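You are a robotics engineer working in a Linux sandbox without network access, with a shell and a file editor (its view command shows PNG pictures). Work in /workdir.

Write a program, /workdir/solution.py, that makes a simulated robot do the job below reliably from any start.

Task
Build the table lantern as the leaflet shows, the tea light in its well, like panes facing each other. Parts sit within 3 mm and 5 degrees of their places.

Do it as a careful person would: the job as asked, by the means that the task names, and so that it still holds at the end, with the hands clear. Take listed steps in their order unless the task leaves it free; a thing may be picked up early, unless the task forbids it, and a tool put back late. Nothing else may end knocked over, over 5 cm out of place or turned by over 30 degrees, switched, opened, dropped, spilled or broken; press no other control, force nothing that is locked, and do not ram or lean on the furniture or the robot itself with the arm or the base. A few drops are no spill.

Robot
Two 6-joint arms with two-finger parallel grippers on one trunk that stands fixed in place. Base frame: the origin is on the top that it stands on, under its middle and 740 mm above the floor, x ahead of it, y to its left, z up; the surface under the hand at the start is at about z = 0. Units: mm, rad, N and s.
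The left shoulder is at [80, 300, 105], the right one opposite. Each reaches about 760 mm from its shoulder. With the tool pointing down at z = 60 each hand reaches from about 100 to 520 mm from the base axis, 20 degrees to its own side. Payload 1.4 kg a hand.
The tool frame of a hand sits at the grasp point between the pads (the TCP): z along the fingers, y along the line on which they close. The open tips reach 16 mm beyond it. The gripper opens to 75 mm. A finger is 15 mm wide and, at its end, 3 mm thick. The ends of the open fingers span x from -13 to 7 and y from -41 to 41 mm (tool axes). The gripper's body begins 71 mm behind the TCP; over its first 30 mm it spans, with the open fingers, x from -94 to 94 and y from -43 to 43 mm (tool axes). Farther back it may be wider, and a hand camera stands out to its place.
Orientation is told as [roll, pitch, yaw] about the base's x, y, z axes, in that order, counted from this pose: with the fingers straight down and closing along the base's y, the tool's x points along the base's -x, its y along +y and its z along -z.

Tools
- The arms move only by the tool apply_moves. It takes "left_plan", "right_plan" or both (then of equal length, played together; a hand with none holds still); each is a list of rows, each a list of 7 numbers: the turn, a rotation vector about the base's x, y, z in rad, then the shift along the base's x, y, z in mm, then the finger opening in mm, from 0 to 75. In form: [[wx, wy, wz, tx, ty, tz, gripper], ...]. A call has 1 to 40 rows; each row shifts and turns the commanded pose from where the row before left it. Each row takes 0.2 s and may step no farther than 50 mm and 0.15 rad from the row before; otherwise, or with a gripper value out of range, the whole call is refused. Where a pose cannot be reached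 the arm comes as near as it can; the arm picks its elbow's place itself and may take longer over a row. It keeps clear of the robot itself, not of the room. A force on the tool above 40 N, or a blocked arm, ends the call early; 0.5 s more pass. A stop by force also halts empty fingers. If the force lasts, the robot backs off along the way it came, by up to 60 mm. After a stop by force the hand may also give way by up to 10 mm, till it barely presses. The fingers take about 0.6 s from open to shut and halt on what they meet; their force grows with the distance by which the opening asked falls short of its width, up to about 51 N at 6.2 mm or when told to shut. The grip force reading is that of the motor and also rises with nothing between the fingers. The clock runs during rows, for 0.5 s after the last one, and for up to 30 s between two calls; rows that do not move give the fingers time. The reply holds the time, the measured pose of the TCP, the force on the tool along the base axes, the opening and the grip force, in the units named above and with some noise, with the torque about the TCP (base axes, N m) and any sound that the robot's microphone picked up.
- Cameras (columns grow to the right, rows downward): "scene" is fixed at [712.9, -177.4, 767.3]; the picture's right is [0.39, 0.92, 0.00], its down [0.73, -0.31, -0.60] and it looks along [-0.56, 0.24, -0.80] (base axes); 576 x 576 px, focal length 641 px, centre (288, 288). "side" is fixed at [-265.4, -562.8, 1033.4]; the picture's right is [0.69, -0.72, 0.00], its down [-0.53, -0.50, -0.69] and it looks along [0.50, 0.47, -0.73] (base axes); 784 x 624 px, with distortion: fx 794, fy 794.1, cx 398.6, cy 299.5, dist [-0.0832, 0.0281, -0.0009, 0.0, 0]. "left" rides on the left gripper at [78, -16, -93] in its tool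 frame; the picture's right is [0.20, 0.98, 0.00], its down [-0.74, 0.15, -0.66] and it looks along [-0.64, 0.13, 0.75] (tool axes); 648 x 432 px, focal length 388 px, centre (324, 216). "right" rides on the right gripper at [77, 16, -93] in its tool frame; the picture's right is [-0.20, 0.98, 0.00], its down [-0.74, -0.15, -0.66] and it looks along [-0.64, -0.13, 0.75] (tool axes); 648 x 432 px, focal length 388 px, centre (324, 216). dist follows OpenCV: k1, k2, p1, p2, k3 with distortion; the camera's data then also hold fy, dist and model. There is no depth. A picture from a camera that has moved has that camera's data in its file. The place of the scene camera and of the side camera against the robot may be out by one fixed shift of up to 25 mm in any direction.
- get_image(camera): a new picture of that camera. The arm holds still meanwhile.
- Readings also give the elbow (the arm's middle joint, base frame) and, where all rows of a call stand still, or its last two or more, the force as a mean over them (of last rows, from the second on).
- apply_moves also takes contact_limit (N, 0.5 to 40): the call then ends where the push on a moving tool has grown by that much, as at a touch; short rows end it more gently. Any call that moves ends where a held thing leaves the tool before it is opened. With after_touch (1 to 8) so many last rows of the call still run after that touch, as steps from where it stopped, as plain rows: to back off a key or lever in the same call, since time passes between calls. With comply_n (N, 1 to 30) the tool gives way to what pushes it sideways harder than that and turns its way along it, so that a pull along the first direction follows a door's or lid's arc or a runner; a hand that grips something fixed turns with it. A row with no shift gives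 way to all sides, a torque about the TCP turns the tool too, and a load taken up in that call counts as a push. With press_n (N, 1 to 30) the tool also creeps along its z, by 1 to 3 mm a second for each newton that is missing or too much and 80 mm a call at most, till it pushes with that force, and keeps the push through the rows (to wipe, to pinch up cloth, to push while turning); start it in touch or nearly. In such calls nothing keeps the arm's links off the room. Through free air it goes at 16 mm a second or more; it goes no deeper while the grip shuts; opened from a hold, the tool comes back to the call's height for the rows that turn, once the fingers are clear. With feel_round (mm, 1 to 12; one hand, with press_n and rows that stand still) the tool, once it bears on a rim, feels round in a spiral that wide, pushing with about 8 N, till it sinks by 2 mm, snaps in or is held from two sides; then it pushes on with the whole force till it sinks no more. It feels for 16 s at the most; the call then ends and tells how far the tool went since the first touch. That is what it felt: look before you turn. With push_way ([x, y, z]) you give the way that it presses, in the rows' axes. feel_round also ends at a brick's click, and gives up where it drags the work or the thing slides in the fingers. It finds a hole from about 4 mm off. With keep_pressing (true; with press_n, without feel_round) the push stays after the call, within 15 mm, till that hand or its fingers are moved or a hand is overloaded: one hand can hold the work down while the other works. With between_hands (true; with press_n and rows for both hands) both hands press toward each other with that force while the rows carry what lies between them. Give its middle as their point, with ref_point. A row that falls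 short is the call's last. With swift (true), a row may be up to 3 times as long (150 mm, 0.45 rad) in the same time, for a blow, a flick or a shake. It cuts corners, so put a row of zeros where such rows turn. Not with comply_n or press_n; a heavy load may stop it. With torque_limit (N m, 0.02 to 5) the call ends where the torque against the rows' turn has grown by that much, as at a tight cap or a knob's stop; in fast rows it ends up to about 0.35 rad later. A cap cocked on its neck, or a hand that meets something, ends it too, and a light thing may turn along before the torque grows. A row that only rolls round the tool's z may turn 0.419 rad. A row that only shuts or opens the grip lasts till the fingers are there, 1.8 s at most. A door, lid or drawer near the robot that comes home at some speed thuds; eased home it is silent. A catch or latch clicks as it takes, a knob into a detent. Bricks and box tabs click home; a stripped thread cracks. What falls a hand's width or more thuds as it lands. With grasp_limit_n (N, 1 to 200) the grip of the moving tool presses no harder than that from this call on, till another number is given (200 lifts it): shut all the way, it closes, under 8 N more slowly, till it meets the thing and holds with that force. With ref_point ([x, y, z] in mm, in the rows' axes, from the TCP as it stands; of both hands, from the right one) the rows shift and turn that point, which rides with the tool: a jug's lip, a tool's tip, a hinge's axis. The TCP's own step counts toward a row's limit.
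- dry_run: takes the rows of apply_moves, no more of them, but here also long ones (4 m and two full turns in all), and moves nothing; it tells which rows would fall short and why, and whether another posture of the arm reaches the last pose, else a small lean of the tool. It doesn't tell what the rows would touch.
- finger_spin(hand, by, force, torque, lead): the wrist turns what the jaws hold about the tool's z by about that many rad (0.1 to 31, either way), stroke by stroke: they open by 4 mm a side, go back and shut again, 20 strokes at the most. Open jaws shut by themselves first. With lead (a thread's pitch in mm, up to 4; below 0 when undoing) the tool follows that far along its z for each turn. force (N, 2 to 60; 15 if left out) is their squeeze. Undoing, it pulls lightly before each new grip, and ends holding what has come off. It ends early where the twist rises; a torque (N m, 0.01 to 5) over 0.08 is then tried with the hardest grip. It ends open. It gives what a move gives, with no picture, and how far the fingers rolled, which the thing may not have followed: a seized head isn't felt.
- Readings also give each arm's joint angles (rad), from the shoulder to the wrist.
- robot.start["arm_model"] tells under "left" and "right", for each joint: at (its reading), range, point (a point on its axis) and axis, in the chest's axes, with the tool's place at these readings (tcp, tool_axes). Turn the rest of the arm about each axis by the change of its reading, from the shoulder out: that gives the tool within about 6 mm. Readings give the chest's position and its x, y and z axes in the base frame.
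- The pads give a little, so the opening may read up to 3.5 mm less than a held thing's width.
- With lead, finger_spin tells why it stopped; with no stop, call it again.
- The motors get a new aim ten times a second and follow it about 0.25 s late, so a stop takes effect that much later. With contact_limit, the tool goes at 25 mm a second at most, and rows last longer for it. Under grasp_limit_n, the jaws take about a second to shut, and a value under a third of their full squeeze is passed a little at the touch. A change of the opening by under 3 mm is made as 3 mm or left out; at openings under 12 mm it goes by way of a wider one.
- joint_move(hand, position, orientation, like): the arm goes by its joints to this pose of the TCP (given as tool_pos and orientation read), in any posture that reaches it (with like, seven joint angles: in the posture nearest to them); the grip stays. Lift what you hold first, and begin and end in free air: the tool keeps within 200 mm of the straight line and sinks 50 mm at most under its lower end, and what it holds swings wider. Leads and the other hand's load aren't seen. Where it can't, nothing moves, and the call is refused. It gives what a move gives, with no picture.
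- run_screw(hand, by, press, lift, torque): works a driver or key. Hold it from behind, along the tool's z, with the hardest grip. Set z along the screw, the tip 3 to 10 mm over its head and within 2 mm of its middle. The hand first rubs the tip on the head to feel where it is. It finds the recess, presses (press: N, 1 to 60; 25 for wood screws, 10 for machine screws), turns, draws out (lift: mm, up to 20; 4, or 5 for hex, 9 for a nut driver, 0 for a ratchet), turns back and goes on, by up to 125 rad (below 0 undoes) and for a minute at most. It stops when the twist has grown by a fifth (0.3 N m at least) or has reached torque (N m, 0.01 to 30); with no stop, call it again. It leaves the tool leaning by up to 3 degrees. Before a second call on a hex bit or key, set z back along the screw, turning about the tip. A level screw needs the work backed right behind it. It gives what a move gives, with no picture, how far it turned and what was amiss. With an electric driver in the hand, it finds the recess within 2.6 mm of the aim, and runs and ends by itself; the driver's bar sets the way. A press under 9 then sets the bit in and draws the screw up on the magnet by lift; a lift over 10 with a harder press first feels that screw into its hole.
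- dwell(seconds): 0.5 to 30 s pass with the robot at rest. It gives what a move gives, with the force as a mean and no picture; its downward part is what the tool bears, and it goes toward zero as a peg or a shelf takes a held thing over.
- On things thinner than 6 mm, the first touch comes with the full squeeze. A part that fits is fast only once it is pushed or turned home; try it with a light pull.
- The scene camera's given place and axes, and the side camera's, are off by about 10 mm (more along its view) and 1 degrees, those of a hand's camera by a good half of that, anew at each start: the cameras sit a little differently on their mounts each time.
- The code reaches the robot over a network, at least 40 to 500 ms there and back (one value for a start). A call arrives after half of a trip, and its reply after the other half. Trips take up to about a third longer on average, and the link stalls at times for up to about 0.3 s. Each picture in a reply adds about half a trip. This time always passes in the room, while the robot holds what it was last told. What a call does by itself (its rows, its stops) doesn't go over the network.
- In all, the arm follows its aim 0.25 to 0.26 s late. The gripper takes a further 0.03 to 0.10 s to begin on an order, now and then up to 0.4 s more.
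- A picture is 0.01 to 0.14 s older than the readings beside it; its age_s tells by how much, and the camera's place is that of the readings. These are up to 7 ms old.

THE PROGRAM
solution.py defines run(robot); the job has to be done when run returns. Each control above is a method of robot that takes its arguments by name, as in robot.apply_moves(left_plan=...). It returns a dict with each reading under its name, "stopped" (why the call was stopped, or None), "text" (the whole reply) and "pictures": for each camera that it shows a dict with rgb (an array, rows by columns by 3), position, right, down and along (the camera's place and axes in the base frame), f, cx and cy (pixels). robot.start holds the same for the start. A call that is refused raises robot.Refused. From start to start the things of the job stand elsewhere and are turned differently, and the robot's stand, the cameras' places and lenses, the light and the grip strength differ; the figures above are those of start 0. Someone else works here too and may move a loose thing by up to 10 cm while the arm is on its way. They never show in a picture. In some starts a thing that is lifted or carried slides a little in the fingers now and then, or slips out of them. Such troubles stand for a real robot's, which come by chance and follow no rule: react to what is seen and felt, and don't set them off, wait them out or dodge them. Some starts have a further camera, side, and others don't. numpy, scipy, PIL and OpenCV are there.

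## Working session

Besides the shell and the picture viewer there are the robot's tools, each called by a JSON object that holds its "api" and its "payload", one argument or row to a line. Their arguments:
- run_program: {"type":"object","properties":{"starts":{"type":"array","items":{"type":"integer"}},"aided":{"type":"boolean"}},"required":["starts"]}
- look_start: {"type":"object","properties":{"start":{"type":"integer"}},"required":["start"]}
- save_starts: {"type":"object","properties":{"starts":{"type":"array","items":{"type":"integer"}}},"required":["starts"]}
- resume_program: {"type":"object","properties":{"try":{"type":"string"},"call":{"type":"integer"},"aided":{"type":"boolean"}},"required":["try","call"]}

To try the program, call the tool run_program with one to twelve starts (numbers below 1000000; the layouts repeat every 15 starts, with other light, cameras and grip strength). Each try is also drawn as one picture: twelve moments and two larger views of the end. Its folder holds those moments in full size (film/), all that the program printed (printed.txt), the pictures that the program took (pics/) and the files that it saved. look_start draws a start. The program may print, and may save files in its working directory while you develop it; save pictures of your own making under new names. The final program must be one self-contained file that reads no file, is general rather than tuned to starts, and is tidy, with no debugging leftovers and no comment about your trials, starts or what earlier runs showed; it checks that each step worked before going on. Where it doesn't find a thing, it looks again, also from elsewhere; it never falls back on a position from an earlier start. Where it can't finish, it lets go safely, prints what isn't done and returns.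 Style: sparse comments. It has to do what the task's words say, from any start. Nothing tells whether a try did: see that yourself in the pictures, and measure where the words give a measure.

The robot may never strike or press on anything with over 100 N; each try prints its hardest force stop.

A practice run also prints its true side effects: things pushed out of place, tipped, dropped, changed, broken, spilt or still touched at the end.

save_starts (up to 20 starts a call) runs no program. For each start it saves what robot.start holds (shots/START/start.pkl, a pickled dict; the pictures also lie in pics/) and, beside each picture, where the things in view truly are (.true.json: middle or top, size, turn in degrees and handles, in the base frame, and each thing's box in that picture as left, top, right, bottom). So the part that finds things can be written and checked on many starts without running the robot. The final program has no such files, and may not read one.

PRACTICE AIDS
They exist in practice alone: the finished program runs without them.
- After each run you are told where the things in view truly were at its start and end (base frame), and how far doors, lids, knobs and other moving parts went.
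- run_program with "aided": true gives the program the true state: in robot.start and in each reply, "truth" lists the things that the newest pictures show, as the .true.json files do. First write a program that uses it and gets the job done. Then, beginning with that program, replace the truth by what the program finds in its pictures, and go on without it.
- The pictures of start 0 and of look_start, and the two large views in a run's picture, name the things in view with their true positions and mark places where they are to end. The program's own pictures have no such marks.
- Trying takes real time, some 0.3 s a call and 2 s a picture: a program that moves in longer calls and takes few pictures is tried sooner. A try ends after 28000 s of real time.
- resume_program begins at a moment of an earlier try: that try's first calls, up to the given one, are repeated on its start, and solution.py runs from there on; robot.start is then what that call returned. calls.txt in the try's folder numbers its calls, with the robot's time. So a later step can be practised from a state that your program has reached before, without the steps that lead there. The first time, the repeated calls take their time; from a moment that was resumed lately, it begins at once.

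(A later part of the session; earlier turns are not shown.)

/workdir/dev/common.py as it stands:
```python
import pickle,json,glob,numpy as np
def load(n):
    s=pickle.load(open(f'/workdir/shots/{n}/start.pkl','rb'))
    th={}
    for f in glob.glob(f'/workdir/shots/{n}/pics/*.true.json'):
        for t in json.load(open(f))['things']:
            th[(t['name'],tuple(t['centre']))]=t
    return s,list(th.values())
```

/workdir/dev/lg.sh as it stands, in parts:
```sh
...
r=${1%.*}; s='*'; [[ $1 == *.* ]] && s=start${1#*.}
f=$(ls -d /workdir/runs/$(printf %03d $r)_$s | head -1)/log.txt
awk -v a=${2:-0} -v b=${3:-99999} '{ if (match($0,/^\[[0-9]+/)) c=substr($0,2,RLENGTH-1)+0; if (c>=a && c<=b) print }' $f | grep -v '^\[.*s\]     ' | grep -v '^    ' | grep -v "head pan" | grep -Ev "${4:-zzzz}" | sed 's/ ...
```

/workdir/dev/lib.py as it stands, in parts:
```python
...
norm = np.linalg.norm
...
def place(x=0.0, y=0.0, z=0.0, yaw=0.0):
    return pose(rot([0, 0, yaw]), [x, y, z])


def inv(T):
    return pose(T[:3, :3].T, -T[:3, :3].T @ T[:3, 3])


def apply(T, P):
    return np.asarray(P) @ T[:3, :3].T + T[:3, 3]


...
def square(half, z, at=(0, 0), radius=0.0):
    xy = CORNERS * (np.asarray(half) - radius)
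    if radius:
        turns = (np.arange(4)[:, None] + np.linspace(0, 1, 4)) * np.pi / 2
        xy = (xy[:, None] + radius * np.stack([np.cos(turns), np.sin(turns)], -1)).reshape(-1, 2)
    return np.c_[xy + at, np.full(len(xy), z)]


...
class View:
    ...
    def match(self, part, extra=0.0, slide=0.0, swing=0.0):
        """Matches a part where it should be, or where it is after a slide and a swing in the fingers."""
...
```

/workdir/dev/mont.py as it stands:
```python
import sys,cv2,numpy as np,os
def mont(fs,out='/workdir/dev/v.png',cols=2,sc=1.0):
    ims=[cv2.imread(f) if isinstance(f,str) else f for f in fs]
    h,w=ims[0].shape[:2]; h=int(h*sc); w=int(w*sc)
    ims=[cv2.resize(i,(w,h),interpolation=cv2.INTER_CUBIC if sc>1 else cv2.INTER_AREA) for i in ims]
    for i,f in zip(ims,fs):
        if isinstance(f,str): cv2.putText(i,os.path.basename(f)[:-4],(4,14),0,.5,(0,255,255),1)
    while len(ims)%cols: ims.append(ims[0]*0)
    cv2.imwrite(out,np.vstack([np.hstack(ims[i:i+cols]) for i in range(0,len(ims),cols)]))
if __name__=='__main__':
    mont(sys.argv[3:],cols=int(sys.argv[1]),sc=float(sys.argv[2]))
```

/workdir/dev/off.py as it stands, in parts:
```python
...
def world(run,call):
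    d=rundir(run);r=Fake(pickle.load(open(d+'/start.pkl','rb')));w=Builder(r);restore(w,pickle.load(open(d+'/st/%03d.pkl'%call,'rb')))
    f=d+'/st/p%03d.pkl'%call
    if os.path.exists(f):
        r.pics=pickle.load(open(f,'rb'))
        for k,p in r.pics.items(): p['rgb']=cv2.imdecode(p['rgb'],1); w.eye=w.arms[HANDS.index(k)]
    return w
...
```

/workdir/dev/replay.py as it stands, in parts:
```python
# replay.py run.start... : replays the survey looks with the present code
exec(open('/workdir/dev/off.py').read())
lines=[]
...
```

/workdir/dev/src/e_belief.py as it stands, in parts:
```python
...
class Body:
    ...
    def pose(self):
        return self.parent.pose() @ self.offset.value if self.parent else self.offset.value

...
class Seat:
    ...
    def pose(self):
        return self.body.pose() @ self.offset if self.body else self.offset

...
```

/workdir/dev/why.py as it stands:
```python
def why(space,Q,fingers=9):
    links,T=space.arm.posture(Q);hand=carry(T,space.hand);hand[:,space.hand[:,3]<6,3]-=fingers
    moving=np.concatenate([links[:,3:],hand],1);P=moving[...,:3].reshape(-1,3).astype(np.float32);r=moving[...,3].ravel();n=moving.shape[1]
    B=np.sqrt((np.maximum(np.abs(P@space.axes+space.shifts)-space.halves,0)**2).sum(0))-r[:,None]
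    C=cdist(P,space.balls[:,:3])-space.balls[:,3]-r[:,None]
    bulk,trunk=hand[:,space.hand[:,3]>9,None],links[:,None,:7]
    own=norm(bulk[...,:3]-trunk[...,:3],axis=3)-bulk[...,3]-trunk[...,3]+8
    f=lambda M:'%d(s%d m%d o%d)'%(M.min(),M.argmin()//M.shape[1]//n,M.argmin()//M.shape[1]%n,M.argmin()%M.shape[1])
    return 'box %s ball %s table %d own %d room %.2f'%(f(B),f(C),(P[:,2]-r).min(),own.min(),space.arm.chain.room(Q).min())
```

View /workdir/dev/v.png

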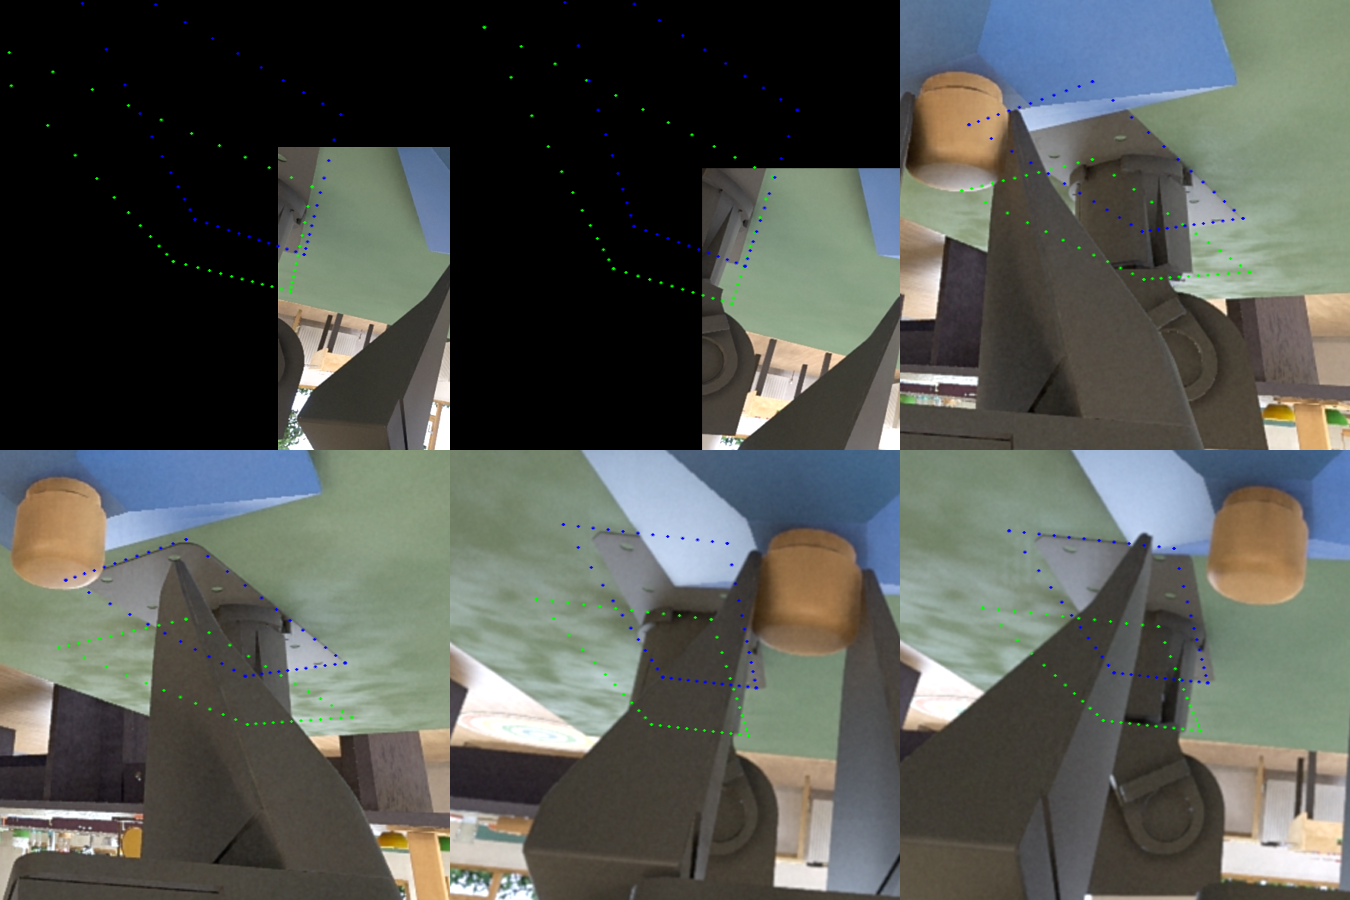

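```bash
cd /workdir/dev && cat > /tmp/b.py <<'E'
exec(open('/workdir/dev/off.py').read())
import re
def log(*a): pass
out=[]
for d in sorted(glob.glob('/workdir/runs/02[67]_start*')+glob.glob('/workdir/runs/03[34]_start*')):
    run=d.split('/')[-1].replace('_start','.');L=open(d+'/log.txt').read().splitlines()
    for i,l in enumerate(L):
        if 'CHOOSE top' in l or 'CHOOSE roof' in l:
            side='left' if ' left ' in l else 'right'
            j=next((j for j in range(i+1,len(L)) if 'hold:' in L[j] or 'FAILED' in L[j] or 'REPLY' in L[j]),None)
            g=next((k for k in range(i,j) if 'fingers' in L[k] and '0.0 ->' in L[k]),None) if j else None
            if g is None: continue
            c=int(re.match(r'\[(\d+)',next(L[k] for k in range(g,i,-1) if ' look ' in L[k]))[1])
            w=world(run,c);p=w.parts['roof' in l];
            for a in w.arms:
                P=apply(place(yaw=-a.q[0])@inv(a.stand.pose())@p.pose(),square(60 if 'roof' in l else 65,12));P=P[norm(P[:,:2],axis=1).argmin()]
                if norm(P[:2])<135: out.append((norm(P[:2]).round(),run,p.kind.name[:4],'own' if a.side==side else 'other',P[:2].round().tolist(),a.q[1:3].round(2).tolist(),re.findall(r'F \[.*, (.*)\]',' '.join(L[g+1:g+2])),L[j].split('tool')[-1][:14],l.split('lean ')[1][:2]))
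for o in sorted(out): print(*o)
E
python3 /tmp/b.py | head -70
```

```text
76.0 027.27 top  own [76.0, 11.0] [-0.24, 2.15] ['-1.9']  [-26.   -0.1] 26
77.0 026.12 top  own [76.0, 12.0] [-0.23, 2.13] ['-3.0']  [-26.  -0.] 26
77.0 034.42 top  own [76.0, 12.0] [-0.23, 2.14] ['-4.1']  [-26.1  -0.2] 26
82.0 034.45 roof own [68.0, -46.0] [-0.67, 2.26] ['-5.0']  [-25.7  -0.4] 26
83.0 027.30 roof own [82.0, -6.0] [-0.61, 2.23] ['-3.1']  [-25.7   0.4] 26
87.0 026.14 roof own [77.0, 41.0] [-0.52, 2.22] ['-3.3']  [-33.    0.4] 33
88.0 027.29 roof own [78.0, 41.0] [-0.51, 2.21] ['-2.9']  [-33.    0.2] 33
89.0 033.33 top  own [89.0, 9.0] [-0.21, 2.11] ['-2.4']  [-18.8   0.1] 19
89.0 034.48 top  own [88.0, 9.0] [-0.21, 2.11] ['-2.9']  [-18.9  -0.1] 19
92.0 027.23 top  other [69.0, -61.0] [-0.07, 1.63] ['-2.8']  [-18.9   0.4] 19
92.0 033.38 top  other [16.0, -91.0] [0.05, 1.07] ['-3.0']  [-19.    0.2] 19
92.0 034.53 top  other [18.0, -90.0] [0.05, 1.06] ['-3.2']  [-19.   0.] 19
95.0 027.35 top  own [91.0, -27.0] [-0.21, 2.14] ['-2.8']  [-26.1   0.5] 26
95.0 034.50 top  own [91.0, -28.0] [-0.21, 2.15] ['-2.5']  [-25.9   0.3] 26
96.0 027.21 roof own [94.0, -19.0] [-0.62, 2.22] ['-4.7']  [-25.9   0.2] 26
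96.0 033.35 top  own [88.0, 37.0] [-0.27, 2.19] ['-2.2']  [-25.8  -0.1] 26
96.0 033.36 roof own [74.0, -61.0] [-0.63, 2.23] ['-1.3']  [-26.1   0.1] 26
96.0 034.51 roof own [74.0, -61.0] [-0.62, 2.22] ['-3.9']  [-25.9  -0.1] 26
97.0 027.23 roof own [81.0, 53.0] [-0.41, 2.1] ['-3.8']  [-26.4  -0.2] 26
97.0 027.26 top  own [79.0, -56.0] [-0.35, 2.24] ['-4.5']  [-25.8  -0. ] 26
97.0 033.38 roof own [81.0, 53.0] [-0.41, 2.11] ['-3.9']  [-26.5   0.3] 26
97.0 033.41 top  own [97.0, 7.0] [-0.18, 2.1] ['-3.5']  [-25.7   0.1] 26
97.0 034.44 roof own [70.0, -67.0] [-0.78, 2.33] ['-4.8']  [-32.8  -0.2] 33
97.0 034.53 roof own [81.0, 54.0] [-0.41, 2.11] ['-2.7']  [-26.4   0.5] 26
100.0 026.10 roof own [79.0, 61.0] [-0.48, 2.19] ['-4.1']  [-33.2  -0. ] 33
100.0 027.25 roof own [79.0, 60.0] [-0.47, 2.19] ['-3.4']  [-33.2   0.4] 33
100.0 033.40 roof own [80.0, 61.0] [-0.47, 2.18] ['-3.7']  [-33.   0.] 33
104.0 034.50 roof own [82.0, 65.0] [-0.59, 2.21] ['-9.3']  [-22.    1.1] 26
105.0 034.47 top  other [-47.0, -94.0] [0.06, 1.06] ['-3.0']  [-18.6   0.1] 19
106.0 027.28 top  own [106.0, 2.0] [-0.12, 2.06] ['-3.5']  [-26.1  -0.1] 26
106.0 033.32 top  other [-47.0, -95.0] [0.04, 1.08] ['-3.6']  [-18.6  -0.3] 19
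106.0 034.43 top  own [106.0, 2.0] [-0.12, 2.07] ['-2.9']  [-25.9  -0.1] 26
108.0 033.35 roof own [105.0, 26.0] [-0.58, 2.19] ['-4.6']  [-19.8  -0.5] 26
109.0 027.35 roof own [106.0, 26.0] [-0.58, 2.19] ['-4.8']  [-19.9  -0.5] 26
109.0 033.37 top  own [107.0, 23.0] [-0.1, 2.05] ['-2.8']  [-25.9  -0.1] 26
109.0 034.50 roof own [106.0, 25.0] [-0.58, 2.19] ['-7.7']  [-19.9  -0.4] 26
110.0 027.22 top  own [107.0, 22.0] [-0.1, 2.04] ['-5.4']  [-26.1  -0.6] 26
110.0 033.31 top  other [-61.0, -92.0] [0.08, 1.03] ['-3.4']  [-26.    0.1] 26
110.0 033.32 roof other [82.0, 74.0] [0.06, 1.05] ['-3.4']  [-33.1   0.2] 33
110.0 034.52 top  own [107.0, 23.0] [-0.1, 2.05] ['-3.4']  [-26.   -0.2] 26
111.0 027.31 top  own [84.0, -73.0] [-0.35, 2.22] ['-7.2']  [-14.5  -1.8] 19
111.0 034.47 roof other [80.0, 76.0] [0.01, 1.11] ['-4.0']  [-32.7   0.1] 33
112.0 033.31 top  own [85.0, -72.0] [-0.35, 2.21] ['-7.7']  [-15.6  -1.3] 19
112.0 034.46 top  own [86.0, -71.0] [-0.35, 2.21] ['-7.7']  [-14.9  -1.2] 19
116.0 033.31 roof other [-17.0, 115.0] [0.08, 1.04] ['-5.2']  [-26.    0.1] 26
117.0 034.46 roof other [-15.0, 116.0] [0.1, 1.03] ['-3.2']  [-26.   0.] 26
118.0 027.22 roof other [98.0, 64.0] [0.15, 0.98] ['-3.1']  [-33.1   0.2] 33
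118.0 034.52 roof other [93.0, 73.0] [0.06, 1.08] ['-4.1']  [-32.8   0. ] 33
119.0 034.46 roof own [118.0, -14.0] [-0.54, 2.23] ['-2.5']  [-33.4   0. ] 33
124.0 034.46 roof own [105.0, 65.0] [-0.56, 2.25] ['-4.3']  [-33.6   0.2] 33
125.0 026.12 roof other [21.0, 123.0] [0.04, 1.1] ['-3.4']  [-26.4   0.2] 26
125.0 026.9 roof own [99.0, -76.0] [-0.5, 2.18] ['-4.0']  [-26.3  -0.4] 26
125.0 027.24 roof own [99.0, -75.0] [-0.49, 2.17] ['-3.2']  [-26.    0.1] 26
125.0 027.27 roof other [20.0, 123.0] [0.05, 1.09] ['-3.6']  [-26.2   0. ] 26
125.0 033.39 roof own [100.0, -75.0] [-0.5, 2.17] ['-4.3']  [-25.9  -0.1] 26
125.0 034.42 roof other [20.0, 123.0] [0.04, 1.07] ['-4.2']  [-26.2  -0.2] 26
126.0 033.37 roof own [126.0, 12.0] [-0.65, 2.3] ['-3.6']  [-33.1   0.1] 33
127.0 034.45 top  own [124.0, 23.0] [-0.0, 1.96] ['-2.8']  [-26.1  -0.2] 26
128.0 027.28 roof other [-20.0, 127.0] [0.11, 1.02] ['-4.4']  [-26.1  -0.2] 26
128.0 027.30 top  own [127.0, 17.0] [-0.02, 1.97] ['-3.4']  [-26.1   0. ] 26
128.0 034.43 roof other [-17.0, 127.0] [0.07, 1.05] ['-2.3']  [-26.2  -0.2] 26
128.0 034.45 top  other [111.0, -64.0] [0.04, 1.08] ['-3.6']  [-33.2   0.1] 33
129.0 026.10 top  own [110.0, -68.0] [-0.03, 1.96] ['-3.1']  [-18.9   0.2] 19
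129.0 026.19 top  own [109.0, 70.0] [-0.31, 2.2] ['-3.6']  [-25.5  -0.1] 26
129.0 027.25 top  other [-47.0, -120.0] [0.08, 1.03] ['-3.6']  [-26.4   0.2] 26
129.0 027.25 top  own [109.0, -68.0] [-0.03, 1.95] [] ; the commande 19
129.0 033.34 top  own [129.0, 11.0] [-0.49, 2.3] ['-3.3']  [-26.   -0.4] 26
129.0 033.40 top  own [110.0, -68.0] [-0.04, 1.95] ['-2.9']  [-19.2  -0.4] 19
133.0 033.33 roof other [-68.0, 115.0] [0.1, 1.0] ['-4.3']  [-26.    0.3] 27
134.0 034.48 roof other [-66.0, 116.0] [0.1, 1.03] ['-4.7']  [-26.2   0.1] 26
```

```bash
cd /workdir/dev && ls && wc -l src/*.py && cat build.sh && cat ed.py
```

```text
build.sh
common.py
debug.py
dv.py
e1.py
e2.py
ed.py
ev.sh
feas.py
fing.pkl
fing.py
kin.py
lg.sh
lib.py
lib_grid.py
m0.png
m1.pkl
m1.png
m1.py
m2.py
m3.py
m4.py
m5.py
meas.py
mont.py
off.py
p1.py
p2.py
p3.py
p4.py
p5.py
p6.py
p7.py
p8.py
parts0.py
plan0.py
probe_lib.py
replay.py
res.sh
src
src_033
src_grid
t1.py
t2.py
t_dry.py
t_find.py
t_surv.py
tri.py
v.png
why.py
x0.py
  108 src/a_geom.py
   94 src/b_shape.py
  213 src/c_parts.py
  218 src/d_match.py
  152 src/e_belief.py
  229 src/f_arm.py
   98 src/g_space.py
  188 src/h_view.py
  166 src/i_world.py
   85 src/j_build.py
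  299 src/k_build.py
    7 src/l_run.py
 1857 total
#!/bin/bash
cd /workdir/dev; cat src/[a-z]_*.py > lib.py; cat lib.py "$@" > ../solution.py; python3 -m py_compile ../solution.py
def sub(f,a,b,n=1):
    p='/workdir/dev/'+(f if f.endswith('.py') else [x for x in __import__('glob').glob('src/%s_*.py'%f,root_dir='/workdir/dev')][0]);s=open(p).read()
    assert s.count(a)>=1 and (n==0 or s.count(a)==n),(f,a,s.count(a))
    open(p,'w').write(s.replace(a,b))
def cut(f,a,b,new):
    p='/workdir/dev/'+(f if f.endswith('.py') else [x for x in __import__('glob').glob('src/%s_*.py'%f,root_dir='/workdir/dev')][0]);s=open(p).read()
    i=s.index(a);j=s.index(b,i+1) if b else len(s)
    open(p,'w').write(s[:i]+new+s[j:])
```

```bash
cd /workdir/dev && cat src/a_geom.py src/b_shape.py src/c_parts.py
```

```text
"""Builds the table lantern: tea light, four posts, star panes, heart panes, top frame, roof.

The hand cameras match 3D edge models of the parts. One Kalman filter holds the poses of all parts
and the errors of both arms, and every part is steered into its seat from that estimate.
"""
import contextlib
import functools
import itertools

import cv2
import numpy as np
from scipy.linalg import block_diag
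from scipy.spatial import ConvexHull
from scipy.spatial.distance import cdist
from scipy.spatial.transform import Rotation

HANDS = ("left", "right")
JOINTS = [0, 1, 3, 4, 5, 6]
DOWN = np.diag([-1.0, 1.0, -1.0])
DEG = np.pi / 180
RNG = np.random.default_rng(0)
norm = np.linalg.norm


class Failed(Exception):
    """A step could not be done."""


class BadHold(Failed):
    """The part has to be put down and taken anew."""


# ---------------------------------------------------------------- poses

def rot(v):
    return Rotation.from_rotvec(v).as_matrix()


def rotvec(R):
    return Rotation.from_matrix(R).as_rotvec()


def pose(R, p):
    T = np.zeros(R.shape[:-2] + (4, 4))
    T[..., :3, :3], T[..., :3, 3], T[..., 3, 3] = R, p, 1
    return T


def place(x=0.0, y=0.0, z=0.0, yaw=0.0):
    return pose(rot([0, 0, yaw]), [x, y, z])


def inv(T):
    return pose(T[:3, :3].T, -T[:3, :3].T @ T[:3, 3])


def apply(T, P):
    return np.asarray(P) @ T[:3, :3].T + T[:3, 3]


def nudge(v):
    """Pose of a small motion [rotation vector, shift]."""
    return pose(rot(v[:3]), v[3:])


def between(A, B):
    """Motion from A to B in A's axes."""
    D = inv(A) @ B
    return np.r_[rotvec(D[:3, :3]), D[:3, 3]]


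def distance(A, B):
    """How far two poses are apart, a turn counted by the way of a point 150 mm out."""
    way = between(A, B)
    return max(norm(way[3:]), 150 * norm(way[:3]))


def adjoint(T):
    R = T[:3, :3]
    return np.block([[R, np.zeros((3, 3))], [np.cross(T[:3, 3], R.T).T, R]])


def yaw_of(T):
    return np.arctan2(T[1, 0], T[0, 0])


def tilt_of(T):
    return np.arccos(np.clip(T[2, 2], -1, 1))


def tool_axes(heading, lean, roll=0.0):
    return Rotation.from_euler("ZYZ", np.stack([heading, -lean, roll], -1)).as_matrix() @ DOWN


def spread(turn, shift):
    """Covariance of a pose from standard deviations in degrees and mm."""
    return np.diag(np.r_[np.ones(3) * turn * DEG, np.ones(3) * shift] ** 2)


def in_axes(cov, T):
    """The covariance of a motion, as it acts on something that rides at T."""
    return adjoint(inv(T)) @ cov @ adjoint(inv(T)).T


def ramp(x, low, high):
    return np.clip((x - low) / (high - low), 0, 1)


# ---------------------------------------------------------------- shapes

CREASE, RIM, OUTLINE, PRINT = range(4)
STUFFS = ["wood", "birch", "yellow", "red", "blue", "white", "dark"]
LOAD_BALL = 10.0
UP = np.array([0.0, 0.0, 1.0])
CORNERS = np.array([[1.0, 1.0], [-1.0, 1.0], [-1.0, -1.0], [1.0, -1.0]])


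class Shape:
    """Convex solids that hide things, and edges to match. A RIM has a dark hollow beside its first face."""

    def __init__(self, stuff):
        self.stuff = stuff
        self.solids, self.edges = [], []

    def solid(self, points):
        points = np.asarray(points, float)
        planes = np.unique(ConvexHull(points).equations.round(5), axis=0)
        middle = (points.min(0) + points.max(0)) / 2
        self.solids.append((planes, middle, norm(points - middle, axis=1).max(), points))

    def edge(self, a, b, first, second, kind=CREASE, stuff=None):
        """Seen from outside, the first face lies to the left of the way from a to b."""
        self.edges.append(np.r_[a, b, first, second, kind, STUFFS.index(stuff or self.stuff)])

    def loft(self, rings, solid=True, stuff=None, foot=True):
        """A body through counter-clockwise rings, given from the bottom up."""
        rings = np.array(rings)
        ahead = np.roll(rings, -1, 1)
        sides = np.cross((ahead - rings)[:-1], rings[1:] - rings[:-1])
        sides /= norm(sides, axis=2, keepdims=True)
        caps = np.tile(UP, (1, rings.shape[1], 1))
        faces = np.concatenate([-caps, sides, caps])
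        for k, i in np.ndindex(rings.shape[:2]):
            lines = [(rings[k, i], ahead[k, i], faces[k + 1, i], faces[k, i])] if k or foot else []
            if k < len(sides):
                lines.append((rings[k, i], rings[k + 1, i], sides[k, i - 1], sides[k, i]))
            for a, b, first, second in lines:
                self.edge(a, b, first, second, OUTLINE if first @ second > 0.8 else CREASE, stuff)
        if solid:
            self.solid(rings.reshape(-1, 3))

    def hollow(self, outline, kind=RIM, up=1):
        for a, b in zip(outline, np.roll(outline, -1, 0)):
            wall = np.cross(UP, b - a) / norm(b - a)
            self.edge(*((b, a) if up > 0 else (a, b)), UP * up, wall, kind)

    def done(self, blocks=None):
        """Adds boxes to keep clear of, and balls that stand for the shape while it is carried."""
        self.edges = np.array(self.edges)
        self.points = np.vstack([s[3] for s in self.solids])
        self.corners = self.points[ConvexHull(self.points).vertices]
        self.middle = (self.points.min(0) + self.points.max(0)) / 2
        blocks = [np.array(b, float) for b in blocks or [s[3] for s in self.solids]]
        self.boxes = [((b.min(0) + b.max(0)) / 2, np.ptp(b, axis=0) / 2) for b in blocks]
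        centres = np.vstack([middle + lattice(np.maximum(half - 7, 0), 19) for middle, half in self.boxes])
        self.balls = np.c_[centres, np.full(len(centres), LOAD_BALL)]
        return self

    def hides(self, eye, P, grow=0.0):
        """Which points lie behind this shape as seen from the eye, all in the shape's axes."""
        hidden = np.zeros(len(P), bool)
        rays = P - eye
        length = (rays * rays).sum(1)
        for planes, middle, radius, _ in self.solids:
            t = np.clip(rays @ (middle - eye) / length, 0, 1)
            near = np.flatnonzero(~hidden & (norm(eye + rays * t[:, None] - middle, axis=1) < radius + 2 * abs(grow)))
            if len(near):
                rate = rays[near] @ planes[:, :3].T
                rate[np.abs(rate) < 1e-9] = 1e-9
                t = (grow - planes[:, :3] @ eye - planes[:, 3]) / rate
                hidden[near] = np.where(rate < 0, t, 0).max(1, initial=0) < np.where(rate > 0, t, 1).min(1, initial=1)
        return hidden


def lattice(half, spacing):
    lines = [np.linspace(-h, h, int(np.ceil(2 * h / spacing)) + 1) if h > 2 else [0.0] for h in half]
    return np.array(list(itertools.product(*lines)))


def square(half, z, at=(0, 0), radius=0.0):
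    xy = CORNERS * (np.asarray(half) - radius)
    if radius:
        turns = (np.arange(4)[:, None] + np.linspace(0, 1, 4)) * np.pi / 2
        xy = (xy[:, None] + radius * np.stack([np.cos(turns), np.sin(turns)], -1)).reshape(-1, 2)
    return np.c_[xy + at, np.full(len(xy), z)]


def circle(radius, z, count=24):
    turns = np.arange(count) * 2 * np.pi / count
    return np.c_[radius * np.cos(turns), radius * np.sin(turns), np.full(count, z)]


# ---------------------------------------------------------------- the kit, in mm

PITCH = 52.0
BASE_TOP = 20.0
WELL_DEPTH = 4.0
POST_LENGTH = 132.0
TENON = 11.0
SHOULDER = BASE_TOP + POST_LENGTH - 2 * TENON
FRAME_HEIGHT = 16.0
PLUG = 8.0


def slab(half, low, high):
    return [square(half, z, radius=4) for z in (low, high)]


def base_shape():
    shape = Shape("wood")
    shape.loft(slab(66, 2.2, BASE_TOP))
    for corner in CORNERS:
        shape.hollow(square(5.25, BASE_TOP, corner * PITCH))
    shape.hollow(circle(19.8, BASE_TOP))
    return shape.done()


def holder_shape(half, height):
    shape = Shape("wood")
    shape.loft(slab(half, 2.1, height))
    return shape.done()


def frame_shape():
    shape = Shape("birch")
    outside = slab(66, 0, FRAME_HEIGHT)
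    shape.loft(outside, solid=False)
    for z, up in ((0, -1), (FRAME_HEIGHT, 1)):
        shape.hollow(square(40, z), CREASE, up)
        for corner in CORNERS:
            shape.hollow(square(5.5, z, corner * PITCH), RIM, up)
    for k in range(4):
        bar = np.vstack([np.roll(outside[0], -4 * k - 1, 0)[:6], np.roll(square(40, 0), -k, 0)[:2]])
        shape.solid(np.vstack([bar, bar + UP * FRAME_HEIGHT]))
    return shape.done()


def post_shape():
    """A square core with pointed ends and four ribs; the grooves between them flare at both ends."""
    shape = Shape("birch")
    low, high, groove = TENON, POST_LENGTH - TENON, 1.82
    shape.loft([square(3, 0), square(5, 3), square(5, POST_LENGTH - 3), square(3, POST_LENGTH)])
    levels = (low, 3.5), (low + 3, groove), (high - 3, groove), (high, 3.5)
    rib = [(x, y, z) for z, side in levels for x in (side, 9) for y in (side, 9)]
    X, Y = np.eye(3)[:2]
    lines = [((9, 9, low), (9, 9, high), X, Y, CREASE),
             ((9, groove, high - 3), (9, groove, low + 3), X, -Y, RIM),
             ((groove, 9, low + 3), (groove, 9, high - 3), Y, -X, RIM),
             ((9, 3.5, low), (9, 9, low), X, -UP, CREASE), ((9, 9, low), (3.5, 9, low), Y, -UP, CREASE),
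             ((9, 3.5, high), (9, 9, high), UP, X, CREASE), ((9, 9, high), (3.5, 9, high), UP, Y, CREASE)]
    for k in range(4):
        T = place(yaw=k * np.pi / 2)
        shape.solid(apply(T, rib))
        for *vectors, kind in lines:
            shape.edge(*apply(T, vectors), kind)
    return shape.done([[(-9, -9, low), (9, 9, high)], [(-5, -5, 0), (5, 5, POST_LENGTH)]])


def pane_shape(stuff, figure):
    shape = Shape(stuff)
    shape.loft([square((46, 1.5), 0), square((46, 1.5), 108)])
    for side in (-1, 1):
        outline = np.c_[figure[:, 0] * side, np.full(len(figure), 1.5 * side), figure[:, 1]]
        for a, b in zip(outline, np.roll(outline, -1, 0)):
            shape.edge(a, b, [0, side, 0], [0, side, 0], PRINT)
    return shape.done()


def star_figure():
    turns, radii = np.pi / 2 + np.arange(10) * np.pi / 5, np.tile([34.0, 14.3], 5)
    return np.c_[radii * np.cos(turns), 56.4 + radii * np.sin(turns)]


def heart_figure():
    turns = np.linspace(-32, 151, 10) * DEG
    lobe = np.c_[14.85 + 17 * np.cos(turns), 66.6 + 17 * np.sin(turns)]
    return np.vstack([[0, 25.0], lobe, lobe[-2::-1] * [-1, 1]])


def light_shape():
    shape = Shape("white")
    shape.loft([circle(19, 0.3), circle(19, 16.5)])
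    shape.loft([circle(r, z, 12) for r, z in ((3.3, 18), (4.6, 23), (3.5, 30), (1, 36))], stuff="yellow", foot=False)
    return shape.done()


def roof_shape():
    shape = Shape("blue")
    shape.loft([square(60, PLUG), square(60, 12.2), square(14, 32.2)])
    shape.loft([circle(r, z, 20) for r, z in ((11, 32.2), (13, 38.5), (13, 54), (11.5, 56))], stuff="wood")
    shape.solid(np.vstack([square(37, 0), square(39, PLUG)]))
    return shape.done()


PAD = np.array([-2.0, 0.0, 10.0])


def grasp(point, lean, heading=0.0):
    """The tool's pose that puts the pads at a point of a part; angles in degrees."""
    R = tool_axes(heading * DEG, lean * DEG)
    return pose(R, point - R @ PAD)


def over(height, lean):
    """The height of the pads when the fingertips end at the given one."""
    return height + 6 * np.cos(lean * DEG) + 8 * abs(np.sin(lean * DEG))


class Kind:
    """A sort of part: how it looks, how it may lie on the table and how it is held.

    turns: how many turns about its z look alike; rests: the angles by which it may lie tipped;
    grasps: pairs of a cost and a tool pose; ends: 2 if it is the same upside down.
    """

    def __init__(self, name, shape, turns, rests=(0,), width=0, opening=0, force=0, grasps=(), ends=1):
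        self.name, self.shape, self.rests = name, shape, np.array(rests) * DEG
        self.width, self.opening, self.force = width, opening, force
        flips = place(), nudge(np.r_[np.pi, 0, 0, 2 * shape.middle])
        self.turns = np.array([place(yaw=2 * np.pi * k / turns) @ flip for flip in flips[:ends] for k in range(turns)])
        self.costs, self.grasps = np.array([g[0] for g in grasps]), np.array([g[1] for g in grasps])

    def lying(self, ways):
        """Poses for rows of: yaw, tip and spin, the place of the middle, and the height of the lowest point."""
        R = Rotation.from_euler("ZXZ", ways[:, :3]).as_matrix()
        lowest = (R[:, 2] @ self.shape.points.T).min(1)
        return pose(R, ways[:, 3:] - np.c_[R[:, :2] @ self.shape.middle, lowest])

    def fills(self, gap):
        return max(self.width - 4.5, 0.3 * self.width) < gap < self.width + 3

    def is_firm(self, hold):
        return 0 < apply(hold, PAD)[2] < self.shape.points[:, 2].max() - 4


PANE_GRASPS = [(abs(x) / 150 + abs(depth - 24) / 60 + lean / 150, grasp((x, 0, 108 - depth), lean))
               for lean in range(18, 90, 6) for depth in (13, 19, 27, 42) for x in (-32, -18, -6, 5, 16, 27)]
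BASE = Kind("base", base_shape(), 4)
POST_HOLDER = Kind("post holder", holder_shape(60, 22), 4)
PANE_HOLDER = Kind("pane holder", holder_shape((60, 95), 24), 2)
LIGHT = Kind("tea light", light_shape(), 24, (0, 90), 38, 62, 20,
             [(abs(lean - 10) / 40, grasp((0, 0, over(WELL_DEPTH + 1.5, lean)), lean)) for lean in range(0, 60, 10)])
POST = Kind("post", post_shape(), 4, (90,), 18, 42, 35,
            [(abs(z - 88) / 80 + abs(lean - 25) / 50, grasp((-2.5 * (lean > 40), 0, z), lean))
             for lean in range(15, 130, 10) for z in (45, 70, 88, 104)], ends=2)
STAR = Kind("star pane", pane_shape("yellow", star_figure()), 2, (90,), 3, 26, 35, PANE_GRASPS)
HEART = Kind("heart pane", pane_shape("red", heart_figure()), 2, (90,), 3, 26, 35, PANE_GRASPS)
FRAME = Kind("top frame", frame_shape(), 4, (0,), 26, 50, 50,
             [(abs(x) / 50 + lean / 60, grasp((x, y, over(2, lean)), lean))
              for lean in range(5, 60, 7) for x in (-18, 0, 18) for y in (-53, 53)])
ROOF = Kind("roof", roof_shape(), 4, (0,), 26, 54, 50,
            [(lean / 60, grasp((0, 0, over(37, lean)), lean, heading))
             for lean in range(5, 60, 7) for heading in range(0, 90, 15)])


# ---------------------------------------------------------------- the gripper, in tool axes

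FINGER = np.array([[-48, 2.2, -31.4], [-18, 0.13, 1.53], [-5, 0.08, 15.76], [5.64, 0.11, 15.78],
                   [6, 2.82, 15.92], [6.2, 7.56, -11.46], [6.25, 23.6, -50]])


def on_finger(points, side, gap):
    return (np.asarray(points, float) + [0, gap / 2, 0]) * [1, side, 1]


def finger_outline(gap):
    shape = Shape("dark")
    for side in (-1, 1):
        line = on_finger(FINGER, side, gap)[::-side]
        for a, b in zip(line, line[1:]):
            shape.edge(a, b, [1, 0, 0], [-1, 0, 0], OUTLINE)
    shape.solid(np.vstack([square((43, 56), z, (-44, 0)) for z in (-101, -71)]))
    return shape.done()


@functools.cache
def hand_shape(gap, camera=None):
    shape = Shape("dark")
    knuckle = [(6.2, 0.8, -11.5), (6.2, 7.6, -11.5), (-30, 0.8, -11.5), (-30, 5, -11.5)]
    tip = [(x, y, 15.9) for x in (-5, 6) for y in (0, 2.8)]
    root = [(6.3, 25, -53), (6.3, 26, -67), (6.3, 4, -67), (-10, 26, -75), (-88, 4, -75), (-88, 26, -75)]
    for side in (-1, 1):
        shape.solid(on_finger(tip + knuckle, side, gap))
        shape.solid(on_finger(root + knuckle, side, gap))
    shape.solid(np.vstack([square((44, 56 + gap / 2), z, (-43, 0)) for z in (-101, -63)]))
    if camera:
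        shape.solid(np.vstack([square(36, z, (-44, 0)) for z in (-260, -101)]))
        shape.solid(np.vstack([lattice((20, 20, 20), 40) + camera, [(-20, 0, -135)]]))
    return shape.done()


@functools.cache
def hand_balls(gap, camera):
    """Balls (centre, radius) that fill the gripper and its camera."""
    balls = [(-44, 0, -125, 34), (camera[0] + 8, camera[1], camera[2] - 8, 24)]
    balls += [(x, camera[1] / 2, -122, 14) for x in (0, 25, 50)]
    for side in (-1, 1):
        for z, radius in ((14, 2.2), (9.5, 2.6), (4, 3.2), (-3, 4), (-12, 5.2), (-24, 8), (-40, 12), (-58, 16)):
            far = min(-5, -19 + 0.9 * z) + radius * 0.7
            for x in np.linspace(far, 6.5 - radius * 0.8, int((6 - far) / (2 * radius)) + 2):
                balls.append((x, side * (gap / 2 + radius * 0.9), z, radius))
        balls += [(x, side * y, -87, 20) for x in (-15, -44, -73) for y in (14, 28 + gap / 4, 41 + gap / 2)]
    return np.array(balls, float)
```

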